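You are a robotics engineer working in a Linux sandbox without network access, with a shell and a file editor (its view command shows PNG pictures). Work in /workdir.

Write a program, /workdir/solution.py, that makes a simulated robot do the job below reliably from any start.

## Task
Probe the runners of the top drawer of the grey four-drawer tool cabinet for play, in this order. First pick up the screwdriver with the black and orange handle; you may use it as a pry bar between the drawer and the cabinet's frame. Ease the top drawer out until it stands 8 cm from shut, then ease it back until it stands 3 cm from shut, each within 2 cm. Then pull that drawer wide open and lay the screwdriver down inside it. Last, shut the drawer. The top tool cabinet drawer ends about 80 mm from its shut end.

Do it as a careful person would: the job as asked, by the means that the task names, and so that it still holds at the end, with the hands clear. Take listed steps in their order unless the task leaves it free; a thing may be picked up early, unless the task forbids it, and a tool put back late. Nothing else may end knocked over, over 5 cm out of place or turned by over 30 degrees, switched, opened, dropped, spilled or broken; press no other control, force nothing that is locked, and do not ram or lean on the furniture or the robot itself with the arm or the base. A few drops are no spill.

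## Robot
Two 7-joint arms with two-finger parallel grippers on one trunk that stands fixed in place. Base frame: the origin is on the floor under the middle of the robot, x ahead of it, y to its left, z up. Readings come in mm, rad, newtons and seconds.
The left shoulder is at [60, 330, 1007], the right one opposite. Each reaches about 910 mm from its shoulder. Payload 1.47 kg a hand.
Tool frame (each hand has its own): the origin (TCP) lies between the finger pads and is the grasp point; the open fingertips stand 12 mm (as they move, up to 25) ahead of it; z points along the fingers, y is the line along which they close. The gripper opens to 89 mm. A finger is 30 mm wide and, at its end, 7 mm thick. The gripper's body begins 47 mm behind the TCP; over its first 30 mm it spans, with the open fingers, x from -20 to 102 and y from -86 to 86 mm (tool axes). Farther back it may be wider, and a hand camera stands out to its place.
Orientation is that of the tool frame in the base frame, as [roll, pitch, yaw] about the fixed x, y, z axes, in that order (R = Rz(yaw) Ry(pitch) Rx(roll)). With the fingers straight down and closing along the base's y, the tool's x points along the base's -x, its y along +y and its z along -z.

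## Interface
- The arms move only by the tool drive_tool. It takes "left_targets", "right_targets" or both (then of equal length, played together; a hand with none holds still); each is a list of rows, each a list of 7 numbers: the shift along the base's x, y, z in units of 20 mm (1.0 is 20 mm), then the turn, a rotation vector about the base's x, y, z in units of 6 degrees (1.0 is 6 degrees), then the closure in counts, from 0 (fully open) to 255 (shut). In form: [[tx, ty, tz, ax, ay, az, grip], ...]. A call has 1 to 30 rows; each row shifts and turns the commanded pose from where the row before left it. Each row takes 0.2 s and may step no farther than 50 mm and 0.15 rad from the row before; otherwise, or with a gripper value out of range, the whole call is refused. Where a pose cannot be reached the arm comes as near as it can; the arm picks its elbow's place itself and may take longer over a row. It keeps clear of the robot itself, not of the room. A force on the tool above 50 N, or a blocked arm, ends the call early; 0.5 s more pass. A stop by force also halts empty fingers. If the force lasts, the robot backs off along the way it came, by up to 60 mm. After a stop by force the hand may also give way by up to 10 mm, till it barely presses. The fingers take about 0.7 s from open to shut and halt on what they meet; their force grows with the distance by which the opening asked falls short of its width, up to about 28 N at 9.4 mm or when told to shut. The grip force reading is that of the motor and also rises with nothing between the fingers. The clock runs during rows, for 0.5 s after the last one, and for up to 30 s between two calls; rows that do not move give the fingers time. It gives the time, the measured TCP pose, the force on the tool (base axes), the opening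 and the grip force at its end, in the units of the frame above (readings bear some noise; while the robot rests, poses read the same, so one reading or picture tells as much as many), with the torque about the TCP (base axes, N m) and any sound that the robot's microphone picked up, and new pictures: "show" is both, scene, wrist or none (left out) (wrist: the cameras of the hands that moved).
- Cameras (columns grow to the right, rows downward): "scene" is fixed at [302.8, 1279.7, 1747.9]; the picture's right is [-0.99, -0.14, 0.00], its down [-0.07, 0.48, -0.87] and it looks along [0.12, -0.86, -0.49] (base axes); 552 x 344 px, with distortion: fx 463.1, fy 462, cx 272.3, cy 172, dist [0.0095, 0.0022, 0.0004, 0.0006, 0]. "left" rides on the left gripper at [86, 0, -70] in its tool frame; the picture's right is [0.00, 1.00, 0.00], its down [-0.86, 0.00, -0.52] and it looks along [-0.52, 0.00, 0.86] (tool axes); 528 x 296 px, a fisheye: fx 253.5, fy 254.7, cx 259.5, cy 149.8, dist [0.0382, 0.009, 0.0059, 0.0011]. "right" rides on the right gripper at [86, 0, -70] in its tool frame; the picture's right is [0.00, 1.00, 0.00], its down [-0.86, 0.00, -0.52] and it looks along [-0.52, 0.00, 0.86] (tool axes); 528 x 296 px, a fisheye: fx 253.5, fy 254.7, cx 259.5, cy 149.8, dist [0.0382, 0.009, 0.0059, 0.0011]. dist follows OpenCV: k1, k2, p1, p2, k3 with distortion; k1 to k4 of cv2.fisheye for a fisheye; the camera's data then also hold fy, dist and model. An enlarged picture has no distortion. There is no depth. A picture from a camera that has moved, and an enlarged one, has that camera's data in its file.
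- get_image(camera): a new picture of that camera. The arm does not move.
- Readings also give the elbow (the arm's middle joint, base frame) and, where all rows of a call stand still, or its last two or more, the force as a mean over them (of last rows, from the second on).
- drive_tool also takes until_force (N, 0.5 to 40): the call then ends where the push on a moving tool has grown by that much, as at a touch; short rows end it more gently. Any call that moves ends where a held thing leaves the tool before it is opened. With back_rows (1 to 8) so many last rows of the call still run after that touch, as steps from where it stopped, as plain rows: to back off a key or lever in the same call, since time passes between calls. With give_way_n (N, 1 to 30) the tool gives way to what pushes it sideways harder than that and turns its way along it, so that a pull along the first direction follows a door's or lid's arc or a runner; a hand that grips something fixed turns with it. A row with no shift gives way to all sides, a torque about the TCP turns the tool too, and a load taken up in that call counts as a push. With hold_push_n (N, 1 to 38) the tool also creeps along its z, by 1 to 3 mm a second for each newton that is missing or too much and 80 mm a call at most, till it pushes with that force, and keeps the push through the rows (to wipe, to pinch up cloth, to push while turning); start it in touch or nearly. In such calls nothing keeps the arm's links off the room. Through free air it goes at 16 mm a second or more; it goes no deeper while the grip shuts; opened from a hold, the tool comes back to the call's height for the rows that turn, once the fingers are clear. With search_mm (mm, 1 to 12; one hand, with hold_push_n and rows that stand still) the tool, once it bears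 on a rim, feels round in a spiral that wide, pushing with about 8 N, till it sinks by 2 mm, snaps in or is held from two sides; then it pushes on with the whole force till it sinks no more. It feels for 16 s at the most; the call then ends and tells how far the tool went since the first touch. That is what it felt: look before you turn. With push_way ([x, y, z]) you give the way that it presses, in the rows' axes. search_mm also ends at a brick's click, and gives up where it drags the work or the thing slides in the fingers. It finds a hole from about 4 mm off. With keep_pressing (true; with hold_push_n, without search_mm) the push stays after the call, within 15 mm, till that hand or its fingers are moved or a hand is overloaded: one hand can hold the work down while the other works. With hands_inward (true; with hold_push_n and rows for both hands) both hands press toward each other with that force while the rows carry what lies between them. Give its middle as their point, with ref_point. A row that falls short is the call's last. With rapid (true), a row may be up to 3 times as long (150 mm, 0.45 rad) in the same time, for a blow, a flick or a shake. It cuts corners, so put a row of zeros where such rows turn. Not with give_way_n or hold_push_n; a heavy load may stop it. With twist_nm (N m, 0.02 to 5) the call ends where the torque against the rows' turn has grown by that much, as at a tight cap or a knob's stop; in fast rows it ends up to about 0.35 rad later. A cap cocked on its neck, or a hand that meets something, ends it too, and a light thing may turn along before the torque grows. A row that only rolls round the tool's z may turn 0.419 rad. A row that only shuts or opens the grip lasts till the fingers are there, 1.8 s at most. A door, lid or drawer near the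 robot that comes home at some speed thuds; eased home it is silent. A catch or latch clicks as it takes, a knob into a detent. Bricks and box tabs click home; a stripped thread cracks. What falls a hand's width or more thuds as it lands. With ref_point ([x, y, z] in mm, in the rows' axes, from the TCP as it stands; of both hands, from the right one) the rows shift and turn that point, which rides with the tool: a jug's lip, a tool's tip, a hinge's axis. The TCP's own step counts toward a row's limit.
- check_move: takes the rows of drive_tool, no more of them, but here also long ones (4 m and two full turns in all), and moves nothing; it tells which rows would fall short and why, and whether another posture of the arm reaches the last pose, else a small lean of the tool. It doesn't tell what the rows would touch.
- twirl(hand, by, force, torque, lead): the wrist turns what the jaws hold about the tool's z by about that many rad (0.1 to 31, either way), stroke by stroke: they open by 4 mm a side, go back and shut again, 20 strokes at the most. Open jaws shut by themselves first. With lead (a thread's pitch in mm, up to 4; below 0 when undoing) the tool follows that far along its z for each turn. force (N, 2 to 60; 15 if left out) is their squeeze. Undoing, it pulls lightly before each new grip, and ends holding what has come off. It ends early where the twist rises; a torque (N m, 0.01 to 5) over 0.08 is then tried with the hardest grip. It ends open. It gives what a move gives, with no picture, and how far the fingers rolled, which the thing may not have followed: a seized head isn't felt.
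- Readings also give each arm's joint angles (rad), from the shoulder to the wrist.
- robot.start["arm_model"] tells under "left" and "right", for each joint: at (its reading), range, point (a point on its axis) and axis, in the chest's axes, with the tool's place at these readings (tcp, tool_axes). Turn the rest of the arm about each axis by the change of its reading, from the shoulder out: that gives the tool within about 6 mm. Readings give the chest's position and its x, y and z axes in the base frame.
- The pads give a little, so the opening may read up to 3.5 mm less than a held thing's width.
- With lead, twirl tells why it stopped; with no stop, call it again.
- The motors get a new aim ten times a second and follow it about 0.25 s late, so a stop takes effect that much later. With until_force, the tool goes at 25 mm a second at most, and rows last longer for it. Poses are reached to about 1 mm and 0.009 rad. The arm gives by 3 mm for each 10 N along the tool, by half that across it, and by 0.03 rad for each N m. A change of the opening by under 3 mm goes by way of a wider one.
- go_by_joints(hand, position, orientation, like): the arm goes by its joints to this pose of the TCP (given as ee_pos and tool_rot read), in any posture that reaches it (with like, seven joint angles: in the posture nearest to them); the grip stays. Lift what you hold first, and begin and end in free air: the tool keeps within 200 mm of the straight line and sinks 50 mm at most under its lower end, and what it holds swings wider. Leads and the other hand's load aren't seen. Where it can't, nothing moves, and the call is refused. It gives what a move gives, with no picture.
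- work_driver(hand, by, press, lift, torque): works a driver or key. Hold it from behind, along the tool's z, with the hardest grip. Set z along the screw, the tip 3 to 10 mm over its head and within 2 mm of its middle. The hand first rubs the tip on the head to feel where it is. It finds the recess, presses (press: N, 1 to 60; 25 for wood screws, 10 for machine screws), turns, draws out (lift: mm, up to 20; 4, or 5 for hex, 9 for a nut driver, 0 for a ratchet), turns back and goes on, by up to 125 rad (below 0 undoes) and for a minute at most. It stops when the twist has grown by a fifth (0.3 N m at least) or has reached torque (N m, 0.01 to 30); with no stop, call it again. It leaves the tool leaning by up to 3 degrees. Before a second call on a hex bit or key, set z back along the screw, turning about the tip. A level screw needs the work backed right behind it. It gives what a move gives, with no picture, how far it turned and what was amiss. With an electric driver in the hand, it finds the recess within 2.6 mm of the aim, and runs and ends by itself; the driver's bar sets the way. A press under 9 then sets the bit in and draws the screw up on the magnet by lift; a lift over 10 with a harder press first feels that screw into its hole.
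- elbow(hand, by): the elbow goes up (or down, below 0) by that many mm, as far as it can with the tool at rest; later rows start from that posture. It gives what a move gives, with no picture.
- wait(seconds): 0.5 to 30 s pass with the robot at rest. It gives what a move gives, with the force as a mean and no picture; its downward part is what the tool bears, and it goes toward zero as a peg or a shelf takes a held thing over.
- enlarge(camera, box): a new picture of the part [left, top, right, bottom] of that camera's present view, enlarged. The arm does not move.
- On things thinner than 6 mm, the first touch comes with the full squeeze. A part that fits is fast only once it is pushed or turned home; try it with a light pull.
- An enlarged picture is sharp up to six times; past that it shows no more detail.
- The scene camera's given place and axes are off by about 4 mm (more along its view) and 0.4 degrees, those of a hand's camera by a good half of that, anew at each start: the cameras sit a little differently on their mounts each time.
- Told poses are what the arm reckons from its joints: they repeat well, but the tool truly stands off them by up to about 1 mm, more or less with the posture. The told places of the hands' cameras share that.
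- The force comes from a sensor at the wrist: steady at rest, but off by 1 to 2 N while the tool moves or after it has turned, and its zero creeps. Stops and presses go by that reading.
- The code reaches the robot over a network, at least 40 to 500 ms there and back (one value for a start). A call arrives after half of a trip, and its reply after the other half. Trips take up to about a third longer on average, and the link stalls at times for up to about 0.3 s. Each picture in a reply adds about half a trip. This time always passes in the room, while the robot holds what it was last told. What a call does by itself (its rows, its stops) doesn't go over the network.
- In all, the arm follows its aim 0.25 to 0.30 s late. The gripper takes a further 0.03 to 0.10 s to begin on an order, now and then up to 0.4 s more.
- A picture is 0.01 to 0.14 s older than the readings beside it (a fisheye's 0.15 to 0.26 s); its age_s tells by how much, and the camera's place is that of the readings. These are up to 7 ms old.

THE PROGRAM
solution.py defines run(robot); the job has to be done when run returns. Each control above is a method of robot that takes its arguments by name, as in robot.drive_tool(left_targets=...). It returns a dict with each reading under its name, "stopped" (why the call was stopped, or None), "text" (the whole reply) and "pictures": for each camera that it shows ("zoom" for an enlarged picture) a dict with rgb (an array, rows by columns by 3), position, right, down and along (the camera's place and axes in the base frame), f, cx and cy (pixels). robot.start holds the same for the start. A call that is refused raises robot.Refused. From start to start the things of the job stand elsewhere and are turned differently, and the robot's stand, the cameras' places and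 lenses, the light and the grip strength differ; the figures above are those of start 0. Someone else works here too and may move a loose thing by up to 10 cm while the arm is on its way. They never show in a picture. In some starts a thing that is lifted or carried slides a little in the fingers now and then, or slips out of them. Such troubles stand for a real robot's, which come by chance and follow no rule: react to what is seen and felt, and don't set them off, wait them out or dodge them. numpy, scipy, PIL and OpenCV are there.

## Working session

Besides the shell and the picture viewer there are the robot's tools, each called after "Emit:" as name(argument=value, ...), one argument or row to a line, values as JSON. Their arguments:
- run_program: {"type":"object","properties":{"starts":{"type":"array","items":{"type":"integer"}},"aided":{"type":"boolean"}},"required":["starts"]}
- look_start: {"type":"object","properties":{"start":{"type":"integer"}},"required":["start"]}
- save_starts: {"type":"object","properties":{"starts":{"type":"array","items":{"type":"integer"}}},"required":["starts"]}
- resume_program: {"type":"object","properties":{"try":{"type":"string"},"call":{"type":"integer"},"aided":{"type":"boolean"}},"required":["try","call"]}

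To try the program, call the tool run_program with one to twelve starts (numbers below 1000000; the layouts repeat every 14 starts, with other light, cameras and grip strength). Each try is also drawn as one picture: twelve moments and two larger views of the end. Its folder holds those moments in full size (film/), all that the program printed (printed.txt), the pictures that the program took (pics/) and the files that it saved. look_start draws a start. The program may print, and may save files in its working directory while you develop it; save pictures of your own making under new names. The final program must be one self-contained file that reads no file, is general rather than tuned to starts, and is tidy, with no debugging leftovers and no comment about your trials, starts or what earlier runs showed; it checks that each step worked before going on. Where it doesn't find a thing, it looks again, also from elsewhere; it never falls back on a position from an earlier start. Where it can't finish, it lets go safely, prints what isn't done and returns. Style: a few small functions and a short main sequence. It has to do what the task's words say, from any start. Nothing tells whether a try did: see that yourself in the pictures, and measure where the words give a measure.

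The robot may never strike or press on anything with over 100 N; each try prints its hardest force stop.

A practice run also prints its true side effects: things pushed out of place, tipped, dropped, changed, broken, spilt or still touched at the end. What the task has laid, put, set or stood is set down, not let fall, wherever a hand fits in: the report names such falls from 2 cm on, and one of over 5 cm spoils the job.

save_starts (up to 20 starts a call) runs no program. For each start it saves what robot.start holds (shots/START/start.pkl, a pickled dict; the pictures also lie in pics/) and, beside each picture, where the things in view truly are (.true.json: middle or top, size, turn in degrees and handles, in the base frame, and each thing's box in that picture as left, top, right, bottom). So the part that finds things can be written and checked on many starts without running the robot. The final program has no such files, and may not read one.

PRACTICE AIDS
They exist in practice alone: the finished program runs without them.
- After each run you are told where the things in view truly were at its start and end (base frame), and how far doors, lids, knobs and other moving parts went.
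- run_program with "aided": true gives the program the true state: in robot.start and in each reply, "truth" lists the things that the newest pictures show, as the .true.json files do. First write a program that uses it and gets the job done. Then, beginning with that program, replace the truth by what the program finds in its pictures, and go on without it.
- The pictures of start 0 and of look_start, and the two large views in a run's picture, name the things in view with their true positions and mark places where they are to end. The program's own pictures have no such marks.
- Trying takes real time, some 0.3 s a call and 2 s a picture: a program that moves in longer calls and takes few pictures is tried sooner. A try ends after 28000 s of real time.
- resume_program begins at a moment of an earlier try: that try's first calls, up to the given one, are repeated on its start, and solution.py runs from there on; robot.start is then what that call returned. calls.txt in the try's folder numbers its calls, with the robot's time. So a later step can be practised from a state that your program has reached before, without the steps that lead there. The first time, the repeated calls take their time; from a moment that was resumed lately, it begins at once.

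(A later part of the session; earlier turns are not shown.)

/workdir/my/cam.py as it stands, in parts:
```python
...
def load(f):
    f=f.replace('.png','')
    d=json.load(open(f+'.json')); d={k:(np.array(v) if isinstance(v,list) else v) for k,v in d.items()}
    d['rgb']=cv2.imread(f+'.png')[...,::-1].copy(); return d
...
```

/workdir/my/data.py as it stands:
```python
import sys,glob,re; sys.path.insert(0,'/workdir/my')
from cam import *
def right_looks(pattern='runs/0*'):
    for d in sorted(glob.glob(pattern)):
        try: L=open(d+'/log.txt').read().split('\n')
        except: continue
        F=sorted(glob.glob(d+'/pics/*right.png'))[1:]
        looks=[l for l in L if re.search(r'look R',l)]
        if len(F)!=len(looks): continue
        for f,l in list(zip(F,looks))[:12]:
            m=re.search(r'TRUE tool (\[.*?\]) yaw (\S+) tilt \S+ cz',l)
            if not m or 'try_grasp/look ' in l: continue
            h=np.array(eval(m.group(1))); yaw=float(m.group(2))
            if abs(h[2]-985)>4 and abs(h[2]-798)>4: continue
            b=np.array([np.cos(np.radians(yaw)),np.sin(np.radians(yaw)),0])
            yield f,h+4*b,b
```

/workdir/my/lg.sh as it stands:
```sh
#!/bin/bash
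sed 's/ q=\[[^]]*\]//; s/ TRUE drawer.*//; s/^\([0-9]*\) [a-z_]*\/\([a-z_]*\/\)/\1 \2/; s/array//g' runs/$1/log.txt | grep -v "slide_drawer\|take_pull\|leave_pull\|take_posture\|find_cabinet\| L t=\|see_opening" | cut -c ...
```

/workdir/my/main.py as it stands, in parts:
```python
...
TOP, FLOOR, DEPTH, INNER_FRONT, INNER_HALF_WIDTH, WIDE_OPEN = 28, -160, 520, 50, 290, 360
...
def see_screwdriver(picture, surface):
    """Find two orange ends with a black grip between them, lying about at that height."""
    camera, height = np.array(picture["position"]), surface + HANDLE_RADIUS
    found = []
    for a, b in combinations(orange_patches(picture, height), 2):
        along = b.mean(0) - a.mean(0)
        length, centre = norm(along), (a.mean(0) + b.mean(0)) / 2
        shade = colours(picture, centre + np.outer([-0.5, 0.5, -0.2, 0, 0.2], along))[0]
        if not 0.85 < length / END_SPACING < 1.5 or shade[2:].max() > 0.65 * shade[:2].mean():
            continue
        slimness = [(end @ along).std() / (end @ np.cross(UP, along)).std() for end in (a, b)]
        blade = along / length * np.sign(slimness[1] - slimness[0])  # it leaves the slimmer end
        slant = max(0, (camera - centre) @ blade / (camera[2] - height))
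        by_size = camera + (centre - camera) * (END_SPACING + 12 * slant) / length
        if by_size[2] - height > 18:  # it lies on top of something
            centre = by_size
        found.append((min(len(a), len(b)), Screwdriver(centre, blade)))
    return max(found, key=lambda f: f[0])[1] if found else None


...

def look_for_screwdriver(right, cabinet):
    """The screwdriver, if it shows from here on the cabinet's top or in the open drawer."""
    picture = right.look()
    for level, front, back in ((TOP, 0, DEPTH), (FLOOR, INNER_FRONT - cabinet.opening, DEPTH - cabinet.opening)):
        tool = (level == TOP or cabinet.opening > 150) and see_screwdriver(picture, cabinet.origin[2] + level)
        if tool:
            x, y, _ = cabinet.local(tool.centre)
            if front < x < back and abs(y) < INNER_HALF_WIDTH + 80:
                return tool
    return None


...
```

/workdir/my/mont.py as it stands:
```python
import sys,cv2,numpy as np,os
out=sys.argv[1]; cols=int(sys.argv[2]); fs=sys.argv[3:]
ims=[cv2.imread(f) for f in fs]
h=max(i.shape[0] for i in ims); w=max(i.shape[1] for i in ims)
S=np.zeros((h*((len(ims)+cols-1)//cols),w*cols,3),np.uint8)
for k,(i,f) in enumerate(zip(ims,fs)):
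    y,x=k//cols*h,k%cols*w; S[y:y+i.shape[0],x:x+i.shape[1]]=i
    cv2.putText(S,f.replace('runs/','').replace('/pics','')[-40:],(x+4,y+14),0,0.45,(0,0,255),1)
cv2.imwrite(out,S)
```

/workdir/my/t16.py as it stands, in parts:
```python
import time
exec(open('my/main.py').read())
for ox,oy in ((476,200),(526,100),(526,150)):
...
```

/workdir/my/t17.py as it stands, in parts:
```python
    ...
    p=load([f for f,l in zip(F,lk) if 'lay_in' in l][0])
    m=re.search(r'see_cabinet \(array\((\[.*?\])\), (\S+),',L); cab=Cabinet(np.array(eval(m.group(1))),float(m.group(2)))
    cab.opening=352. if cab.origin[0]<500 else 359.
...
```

Emit:
run_program(
  starts=[186,188,189,190,191,192,193,194,195,196],
  aided=true,
)

```text
start 186: the program ran to its end; ended at 213 s after 117 calls; force stops 0; side effects: none; picture: runs/030_start186/film.png
truly, at the start (base frame, mm): cross screwdriver middle [628.0, -90.0, 985.0], turned 160.0 degrees; top tool cabinet drawer middle [678.0, 150.0, 840.0], slid to 0.0 (shut 0.0, open 375.0)
truly, at the end (base frame, mm): top tool cabinet drawer middle [678.0, 150.0, 840.0], slid to -0.0 (shut 0.0, open 375.0)
truly, parts that move: top tool cabinet drawer slides from 0 (shut) to 375 (open) mm: 0 at the start, 0 to 361 on the way, -0 at the end; second tool cabinet drawer slides from 0 (shut) to 375 (open) mm: 0 at the start, 0 to 0 on the way, 0 at the end
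The drawer stands 78 mm from shut (seen: 79 mm).
The drawer stands 31 mm from shut (seen: 32 mm).
The drawer stands 361 mm from shut (seen: 360 mm).
INJECTED release at [ 650.   -17.  1071.2]
The screwdriver slipped out of the fingers.
The screwdriver lies in the drawer.
The drawer stands 0 mm from shut (seen: 0 mm).

start 188: the program ran to its end; ended at 213 s after 110 calls; force stops 0; side effects: none; picture: runs/030_start188/film.png
truly, at the start (base frame, mm): cross screwdriver middle [603.0, -171.0, 985.0], turned 71.0 degrees; top tool cabinet drawer middle [628.0, 100.0, 840.0], slid to 0.0 (shut 0.0, open 375.0)
truly, at the end (base frame, mm): top tool cabinet drawer middle [628.0, 100.0, 840.0], slid to -0.0 (shut 0.0, open 375.0)
truly, parts that move: top tool cabinet drawer slides from 0 (shut) to 375 (open) mm: 0 at the start, 0 to 352.5 on the way, -0 at the end; second tool cabinet drawer slides from 0 (shut) to 375 (open) mm: 0 at the start, 0 to 0 on the way, 0 at the end; third tool cabinet drawer slides from 0 (shut) to 375 (open) mm: 0 at the start, 0 to 0 on the way, 0 at the end
The drawer stands 79 mm from shut (seen: 77 mm).
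The drawer stands 32 mm from shut (seen: 29 mm).
The drawer stands 352 mm from shut (seen: 355 mm).
INJECTED release at [ 437.7  -81.3 1061.8]
The screwdriver slipped out of the fingers.
The screwdriver lies in the drawer.
The drawer stands 0 mm from shut (seen: 0 mm).

start 189: the program ran to its end; ended at 303 s after 165 calls; force stops 0; side effects: screwdriver was dropped, not set down; cross screwdriver was let fall 23 cm into its place; picture: runs/030_start189/film.png
truly, at the start (base frame, mm): cross screwdriver middle [586.0, -75.0, 985.0], turned 77.0 degrees; top tool cabinet drawer middle [628.0, 200.0, 840.0], slid to 0.0 (shut 0.0, open 375.0); flat carton blank middle [730.0, 208.0, 997.0], turned -91.0 degrees; flat carton blank middle [730.0, 204.0, 985.0], turned -90.0 degrees; flat carton blank middle [733.0, 206.0, 991.0], turned -88.0 degrees; flat carton blank middle [730.0, 200.0, 973.0], turned -89.0 degrees; flat carton blank middle [733.0, 202.0, 979.0], turned -92.0 degrees
truly, at the end (base frame, mm): top tool cabinet drawer middle [628.0, 200.0, 840.0], slid to -0.0 (shut 0.0, open 375.0)
truly, parts that move: top tool cabinet drawer slides from 0 (shut) to 375 (open) mm: 0 at the start, 0 to 349.5 on the way, -0 at the end; second tool cabinet drawer slides from 0 (shut) to 375 (open) mm: 0 at the start, 0 to 0 on the way, 0 at the end
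The drawer stands 78 mm from shut (seen: 76 mm).
The drawer stands 32 mm from shut (seen: 30 mm).
The drawer stands 349 mm from shut (seen: 349 mm).
INJECTED release at [ 326.4   39.1 1052.1]
The screwdriver slipped out of the fingers.
The screwdriver slipped out of the fingers.
The screwdriver slipped out of the fingers.
The screwdriver lies in the drawer.
The drawer stands 0 mm from shut (seen: 0 mm).

start 190: the program ran to its end; ended at 284 s after 176 calls; force stops 0; side effects: none; picture: runs/030_start190/film.png
truly, at the start (base frame, mm): cross screwdriver middle [745.0, -170.0, 985.0], turned 6.0 degrees; top tool cabinet drawer middle [628.0, 150.0, 840.0], slid to 0.0 (shut 0.0, open 375.0)
truly, at the end (base frame, mm): top tool cabinet drawer middle [628.0, 150.0, 840.0], slid to -0.0 (shut 0.0, open 375.0)
truly, parts that move: top tool cabinet drawer slides from 0 (shut) to 375 (open) mm: 0 at the start, 0 to 352.5 on the way, -0 at the end; second tool cabinet drawer slides from 0 (shut) to 375 (open) mm: 0 at the start, 0 to 0 on the way, 0 at the end; third tool cabinet drawer slides from 0 (shut) to 375 (open) mm: 0 at the start, 0 to 0 on the way, 0 at the end
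The drawer stands 79 mm from shut (seen: 78 mm).
The drawer stands 31 mm from shut (seen: 30 mm).
The drawer stands 352 mm from shut (seen: 355 mm).
INJECTED release at [ 429.8  -38.8 1062.7]
The screwdriver slipped out of the fingers.
The screwdriver lies in the drawer.
The drawer stands 0 mm from shut (seen: 0 mm).

start 191: the program ran to its end; ended at 209 s after 109 calls; force stops 0; side effects: none; picture: runs/030_start191/film.png
truly, at the start (base frame, mm): cross screwdriver middle [688.0, -205.0, 985.0], turned 172.0 degrees; top tool cabinet drawer middle [628.0, 100.0, 840.0], slid to 0.0 (shut 0.0, open 375.0)
truly, at the end (base frame, mm): top tool cabinet drawer middle [628.0, 100.0, 840.0], slid to 0.0 (shut 0.0, open 375.0)
truly, parts that move: top tool cabinet drawer slides from 0 (shut) to 375 (open) mm: 0 at the start, 0 to 351.6 on the way, 0 at the end; second tool cabinet drawer slides from 0 (shut) to 375 (open) mm: 0 at the start, 0 to 0 on the way, 0 at the end
The drawer stands 78 mm from shut (seen: 76 mm).
The drawer stands 31 mm from shut (seen: 29 mm).
The drawer stands 351 mm from shut (seen: 353 mm).
INJECTED release at [ 588.7   12.8 1068.5]
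The screwdriver slipped out of the fingers.
The screwdriver lies in the drawer.
The drawer stands 0 mm from shut (seen: 0 mm).

start 192: the program ran to its end; ended at 234 s after 109 calls; force stops 0; side effects: none; picture: runs/030_start192/film.png
truly, at the start (base frame, mm): cross screwdriver middle [793.0, -223.0, 985.0], turned 4.0 degrees; top tool cabinet drawer middle [628.0, 100.0, 840.0], slid to 0.0 (shut 0.0, open 375.0)
truly, at the end (base frame, mm): top tool cabinet drawer middle [628.0, 100.0, 840.0], slid to -0.0 (shut 0.0, open 375.0)
truly, parts that move: top tool cabinet drawer slides from 0 (shut) to 375 (open) mm: 0 at the start, 0 to 351.2 on the way, -0 at the end; second tool cabinet drawer slides from 0 (shut) to 375 (open) mm: 0 at the start, 0 to 0 on the way, 0 at the end
The drawer stands 79 mm from shut (seen: 77 mm).
The drawer stands 31 mm from shut (seen: 28 mm).
The drawer stands 351 mm from shut (seen: 354 mm).
INJECTED release at [ 607.2  -29.5 1070.9]
The screwdriver slipped out of the fingers.
The screwdriver lies in the drawer.
The drawer stands 0 mm from shut (seen: 0 mm).

start 193: the program ran to its end; ended at 208 s after 110 calls; force stops 0; side effects: none; picture: runs/030_start193/film.png
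truly, at the start (base frame, mm): cross screwdriver middle [654.0, -172.0, 985.0], turned -15.0 degrees; top tool cabinet drawer middle [678.0, 100.0, 840.0], slid to 0.0 (shut 0.0, open 375.0)
truly, at the end (base frame, mm): top tool cabinet drawer middle [678.0, 100.0, 840.0], slid to 0.0 (shut 0.0, open 375.0)
truly, parts that move: top tool cabinet drawer slides from 0 (shut) to 375 (open) mm: 0 at the start, 0 to 358.1 on the way, 0 at the end; second tool cabinet drawer slides from 0 (shut) to 375 (open) mm: 0 at the start, 0 to 0 on the way, 0 at the end; third tool cabinet drawer slides from 0 (shut) to 375 (open) mm: 0 at the start, 0 to 0 on the way, 0 at the end
The drawer stands 78 mm from shut (seen: 77 mm).
The drawer stands 32 mm from shut (seen: 30 mm).
The drawer stands 358 mm from shut (seen: 357 mm).
INJECTED release at [ 501.8  -91.  1063. ]
The screwdriver slipped out of the fingers.
The screwdriver lies in the drawer.
The drawer stands 0 mm from shut (seen: 0 mm).

start 194: the program ran to its end; ended at 179 s after 95 calls; force stops 0; side effects: screwdriver was dropped, not set down; cross screwdriver was let fall 24 cm into its place; picture: runs/030_start194/film.png
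truly, at the start (base frame, mm): cross screwdriver middle [695.0, -242.0, 985.0], turned -113.0 degrees; top tool cabinet drawer middle [678.0, 100.0, 840.0], slid to 0.0 (shut 0.0, open 375.0)
truly, at the end (base frame, mm): top tool cabinet drawer middle [678.0, 100.0, 840.0], slid to -0.0 (shut 0.0, open 375.0)
truly, parts that move: top tool cabinet drawer slides from 0 (shut) to 375 (open) mm: 0 at the start, 0 to 361.8 on the way, -0 at the end; second tool cabinet drawer slides from 0 (shut) to 375 (open) mm: 0 at the start, 0 to 0 on the way, 0 at the end
The drawer stands 78 mm from shut (seen: 79 mm).
The drawer stands 31 mm from shut (seen: 29 mm).
The drawer stands 361 mm from shut (seen: 365 mm).
INJECTED release at [ 454.5  152.  1056.5]
The screwdriver slipped out of the fingers.
The screwdriver lies in the drawer, but it fell there and was not laid down.
The drawer stands 0 mm from shut (seen: 0 mm).

start 195: the program ran to its end; ended at 263 s after 184 calls; force stops 0; side effects: cross screwdriver was let fall 5 cm into its place; picture: runs/030_start195/film.png
truly, at the start (base frame, mm): cross screwdriver middle [756.0, -140.0, 985.0], turned 178.0 degrees; top tool cabinet drawer middle [628.0, 150.0, 840.0], slid to 0.0 (shut 0.0, open 375.0)
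truly, at the end (base frame, mm): cross screwdriver middle [564.0, 26.0, 1000.0], turned -172.0 degrees; top tool cabinet drawer middle [276.0, 150.0, 840.0], slid to 352.5 (shut 0.0, open 375.0); top tool cabinet drawer inside top [378.0, 150.0, 783.0], turned -90.0 degrees; flat carton blank middle [732.0, 156.0, 985.0], turned -90.0 degrees; flat carton blank middle [735.0, 159.0, 991.0], turned -88.0 degrees; flat carton blank middle [731.0, 150.0, 973.0], turned -89.0 degrees; flat carton blank middle [734.0, 153.0, 979.0], turned -92.0 degrees; flat carton blank middle [738.0, 168.0, 997.0], turned -93.0 degrees; adjustable spanner middle [488.0, 170.0, 791.0], turned -86.0 degrees; tape measure middle [398.0, -70.0, 817.0], turned -10.0 degrees; spanner middle [379.0, 150.0, 787.0], turned -90.0 degrees
truly, parts that move: top tool cabinet drawer slides from 0 (shut) to 375 (open) mm: 0 at the start, 0 to 352.5 on the way, 352.5 at the end; second tool cabinet drawer slides from 0 (shut) to 375 (open) mm: 0 at the start, 0 to 0 on the way, 0 at the end
The drawer stands 80 mm from shut (seen: 79 mm).
The drawer stands 32 mm from shut (seen: 31 mm).
The drawer stands 353 mm from shut (seen: 354 mm).
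INJECTED release at [ 618.7   21.  1067. ]
The screwdriver slipped out of the fingers.
Stopped: the screwdriver does not lie in the drawer. Not done: lay the screwdriver in it; shut it.

start 196: the program ran to its end; ended at 183 s after 99 calls; force stops 0; side effects: screwdriver was dropped, not set down; cross screwdriver was let fall 23 cm into its place; picture: runs/030_start196/film.png
truly, at the start (base frame, mm): cross screwdriver middle [773.0, -82.0, 985.0], turned -164.0 degrees; top tool cabinet drawer middle [628.0, 200.0, 840.0], slid to 0.0 (shut 0.0, open 375.0)
truly, at the end (base frame, mm): top tool cabinet drawer middle [628.0, 200.0, 840.0], slid to -0.0 (shut 0.0, open 375.0)
truly, parts that move: top tool cabinet drawer slides from 0 (shut) to 375 (open) mm: 0 at the start, 0 to 352.2 on the way, -0 at the end; second tool cabinet drawer slides from 0 (shut) to 375 (open) mm: 0 at the start, 0 to 0 on the way, 0 at the end
The drawer stands 79 mm from shut (seen: 80 mm).
The drawer stands 31 mm from shut (seen: 37 mm).
The drawer stands 351 mm from shut (seen: 360 mm).
INJECTED release at [ 570.5  110.2 1061.6]
The screwdriver slipped out of the fingers.
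The screwdriver lies in the drawer, but it fell there and was not laid down.
The drawer stands 0 mm from shut (seen: 0 mm).
```

```bash
cd /workdir && A=(); for s in 189 190 194 195 196; do echo == $s; my/lg.sh 030_start$s | sed -n '/plan_laying/,$p' | grep "close_on\|roll_clear R\|plan_grasp\|left the\|reach_down/look\|see_in_place F\|reach_down R.*STOP" | cut -c1-135 | uniq | head -16; n=$(sed -n '1,/plan_laying/p' runs/030_start$s/log.txt | grep -c "look R"); F=($(ls runs/030_start$s/pics/*right.png)); A+=(${F[$((n+1))]} ${F[$((n+2))]} ${F[$((n+4))]}); done; python my/mont.py my/m.png 3 ${A[@]}
```

```text
== 189
   = plan_grasp (([326.8,  36.6, 803. ]), ([9.2, 0. , 0. ]))
   = plan_grasp (([328.8,  37.6, 821.4]), ([8.5, 0. , 0. ]))
   = plan_grasp (([321.3,  35.7, 803. ]), ([9.2, 0. , 0. ]))
87 reach_down/look R TRUE tool [326.0, 40.0, 798.0] yaw 2.0 tilt 22 cz 799.0
94 reach_down/look R TRUE tool [327.0, 38.0, 798.0] yaw 4.0 tilt 22 cz 799.0
95 close_on/grip R t=173.1 p=[320.5, 36.4, 809.7] F=[-0.1, -0.3, 0.2] w=67.6/34.4
96 try_grasp/move R t=175.2 p=[320.5, 36.5, 889.5] F=[-0.1, -0.2, -0.2] w=67.6/0.0 STOP stopped in row 6 (right hand): the held thing l
   = plan_grasp (([324.7,  29. , 803. ]), ([10.,  0.,  0.]))
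106 reach_down/look R TRUE tool [325.0, 29.0, 798.0] yaw 8.0 tilt 22 cz 799.0
113 reach_down/look R TRUE tool [325.0, 29.0, 798.0] yaw 8.0 tilt 22 cz 799.0
114 close_on/grip R t=201.8 p=[317.8, 27.7, 809.6] F=[-0.3, -0.3, -0.2] w=67.6/33.6
115 try_grasp/move R t=204.1 p=[317.7, 27.4, 889.5] F=[-0.1, -0.1, 0.0] w=67.6/0.0 STOP stopped in row 6 (right hand): the held thing l
   = plan_grasp (([321. ,  22.3, 803. ]), ([13.7,  0. ,  0. ]))
   = plan_grasp (([324.3,  20.7, 822.6]), ([16.3,  0. ,  0. ]))
   = plan_grasp (([316.3,  17.5, 803. ]), ([17.9,  0. ,  0. ]))
   = plan_grasp (([325.3,  20.9, 823.3]), ([17.,  0.,  0.]))
== 190
   = plan_grasp (([443.9, -16.3, 810.6]), ([ 10.1,   0. , -40. ]))
88 reach_down/look R TRUE tool [460.0, -18.0, 800.0] yaw -167.0 tilt 79 cz 796.0
89 try_grasp/reach_down R t=145.2 p=[431.2, -19.6, 844.8] F=[-0.1, 0.5, 1.8] w=68.0/44.9 STOP touch
95 reach_down/look R TRUE tool [460.0, -18.0, 800.0] yaw -167.0 tilt 79 cz 796.0
96 close_on/grip R t=151.9 p=[431.3, -20.5, 846.5] F=[-0.3, 0.1, -0.3] w=68.0/0.0
   = plan_grasp (([445.8, -15.9, 810.6]), ([  9.8,   0. , -40. ]))
107 reach_down/look R TRUE tool [460.0, -18.0, 800.0] yaw -167.0 tilt 79 cz 796.0
108 try_grasp/reach_down R t=169.3 p=[432.2, -20.8, 845.1] F=[0.3, -0.3, 2.4] w=68.0/44.9 STOP touch
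114 reach_down/look R TRUE tool [460.0, -18.0, 800.0] yaw -167.0 tilt 79 cz 796.0
115 close_on/grip R t=176.0 p=[431.2, -20.8, 846.6] F=[-0.2, 0.0, -0.3] w=68.0/0.0
   = plan_grasp (([445.7, -16. , 810.6]), ([ 10.1,   0. , -40. ]))
126 reach_down/look R TRUE tool [460.0, -18.0, 800.0] yaw -167.0 tilt 79 cz 796.0
127 try_grasp/reach_down R t=193.2 p=[431.6, -21.5, 844.1] F=[-0.2, 0.2, -0.1] w=68.0/44.9 STOP touch
133 reach_down/look R TRUE tool [460.0, -18.0, 800.0] yaw -167.0 tilt 79 cz 796.0
134 close_on/grip R t=199.6 p=[431.4, -20.7, 844.5] F=[0.1, -0.2, -0.1] w=68.0/0.0
   = plan_grasp (([445.5, -16.1, 810.6]), ([ 10.1,   0. , -40. ]))
== 194
   = plan_grasp None
== 195
   = plan_grasp (([598.1,  21.2, 993.2]), ([  3.7,   0. , -10. ]))
77 reach_down/look R TRUE tool [616.0, 19.0, 1020.0] yaw -178.0 tilt 30 cz 1001.0
78 try_grasp/reach_down R t=136.8 p=[596.1, 19.5, 1019.3] F=[0.4, 0.1, 1.0] w=68.5/59.6 STOP touch
84 reach_down/look R TRUE tool [617.0, 21.0, 1020.0] yaw -177.0 tilt 30 cz 1001.0
   = see_in_place False
   = plan_grasp (([601. ,  23.8, 993.2]), ([  4.6,   0. , -10. ]))
93 reach_down/look R TRUE tool [617.0, 21.0, 1020.0] yaw -177.0 tilt 30 cz 1001.0
94 try_grasp/reach_down R t=155.7 p=[597.1, 22.3, 1019.2] F=[-0.4, -1.4, 1.1] w=68.5/59.6 STOP touch
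100 reach_down/look R TRUE tool [617.0, 21.0, 1020.0] yaw -177.0 tilt 30 cz 1001.0
   = see_in_place False
   = plan_grasp (([601.3,  23.2, 993.2]), ([  4.1,   0. , -10. ]))
109 reach_down/look R TRUE tool [617.0, 21.0, 1020.0] yaw -177.0 tilt 30 cz 1001.0
110 try_grasp/reach_down R t=174.4 p=[597.5, 22.3, 1019.2] F=[0.5, -0.9, 1.8] w=68.5/59.6 STOP touch
116 reach_down/look R TRUE tool [618.0, 22.0, 1020.0] yaw -177.0 tilt 30 cz 1001.0
   = see_in_place False
   = plan_grasp (([601.7,  23.8, 993.2]), ([  4.4,   0. , -10. ]))
== 196
   = plan_grasp None
```

View /workdir/my/m.png

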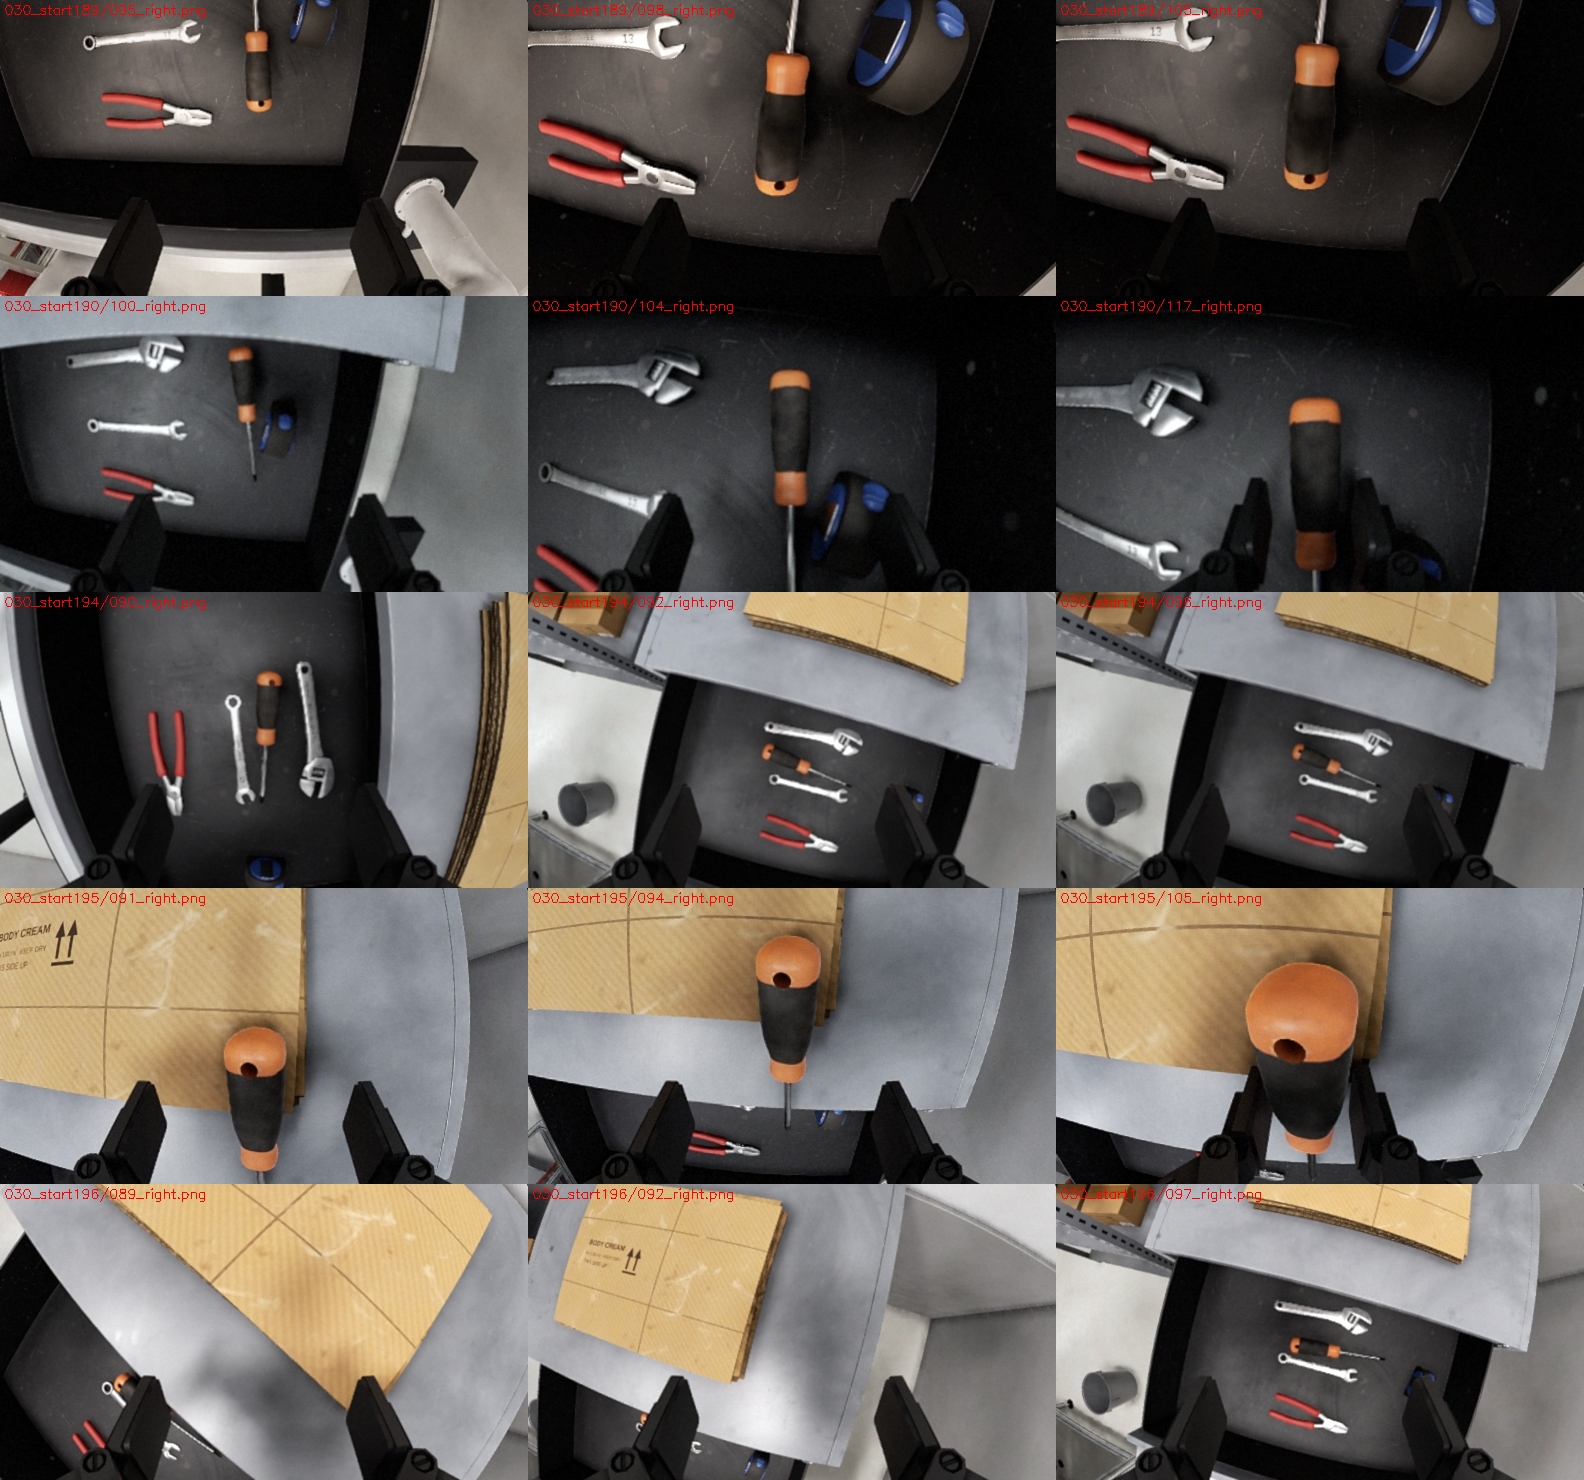

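```bash
cd /workdir && cat > my/t18.py <<'E'
from data import *
src=open('my/main.py').read().replace("        if by_size[2] - height > 18:","        SEEN.append((by_size[2]-height,slant,camera[2]-height,length))\n        if by_size[2] - height > 18:")
SEEN=[]; exec(src)
R=[]
for d in sorted(glob.glob('runs/02[3-9]*')+glob.glob('runs/03*')):
    L=open(d+'/log.txt').read()
    z=eval(re.search(r'see_cabinet \(array\((\[.*?\])\)',L).group(1))[2]
    lk=[l for l in L.split('\n') if 'look R' in l]; F=sorted(glob.glob(d+'/pics/*right.png'))[1:]
    for f,l in zip(F,lk):
        m=re.search(r'TRUE tool (\[.*?\])',l)
        if not m or 'look_for' not in l: continue
        t=eval(m.group(1)); SEEN.clear(); lev=z+(TOP if t[2]>900 else FLOOR)
        if see_screwdriver(load(f),lev) and len(SEEN)==1:
            R.append((t[2]>900,t[2]-lev-16,*SEEN[0]))
R=np.array(R); np.save('my/R.npy',R)
for top in (1,0):
  for lo,hi in ((0,200),(200,300),(300,900)):
    for s0,s1 in ((-1,.05),(.05,.35),(.35,9)):
        k=(R[:,0]==top)&(R[:,4]>lo)&(R[:,4]<=hi)&(R[:,3]>s0)&(R[:,3]<=s1)&(R[:,1]<12)
        if k.sum(): print(top,lo,s0,k.sum(),'raise mean %.1f sd %.1f max %.1f; err mean %.1f'%(R[k,2].mean(),R[k,2].std(),R[k,2].max(),(R[k,2]-R[k,1]).mean()))
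print(R[R[:,1]>=12].round(1)[:8])
E
time python my/t18.py
```

```text
1 0 -1 63 raise mean 5.1 sd 4.6 max 14.1; err mean 3.9
1 0 0.05 57 raise mean 9.0 sd 3.3 max 13.7; err mean 6.0
1 0 0.35 48 raise mean 7.4 sd 5.3 max 19.4; err mean 3.7
1 200 -1 12 raise mean 5.9 sd 4.6 max 12.2; err mean 4.8
1 200 0.05 9 raise mean 7.9 sd 4.8 max 11.2; err mean 4.5
1 200 0.35 6 raise mean 0.9 sd 4.1 max 7.0; err mean 0.4
1 300 -1 37 raise mean 1.8 sd 5.0 max 9.7; err mean -0.6
1 300 0.05 21 raise mean 2.8 sd 4.3 max 7.5; err mean -1.4
1 300 0.35 23 raise mean -3.6 sd 5.3 max 6.0; err mean -5.2
0 0 -1 12 raise mean 6.2 sd 2.7 max 10.8; err mean 0.8
0 0 0.05 5 raise mean 9.4 sd 5.1 max 12.8; err mean 7.6
0 0 0.35 16 raise mean 14.3 sd 4.1 max 20.3; err mean 9.8
0 300 -1 48 raise mean 3.3 sd 3.3 max 10.6; err mean -1.9
0 300 0.05 33 raise mean 5.7 sd 4.8 max 15.3; err mean 2.1
[[  1.   15.  -31.6   0.4 175.7  73.2]
 [  1.   15.  -31.6   0.5 171.4  73.3]
 [  1.   15.  -34.1   0.5 171.6  72.6]
 [  1.   34.   43.    0.5 180.5 113.6]
 [  1.   34.   41.9   0.3 229.9 103.4]
 [  1.   39.    5.7   0.3 190.4  87.3]
 [  1.   39.    5.8   0.3 185.4  87.4]
 [  1.   39.    6.6   0.3 207.3  86.8]]
real	4m15.606s
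user	4m0.674s
sys	0m12.373s
```

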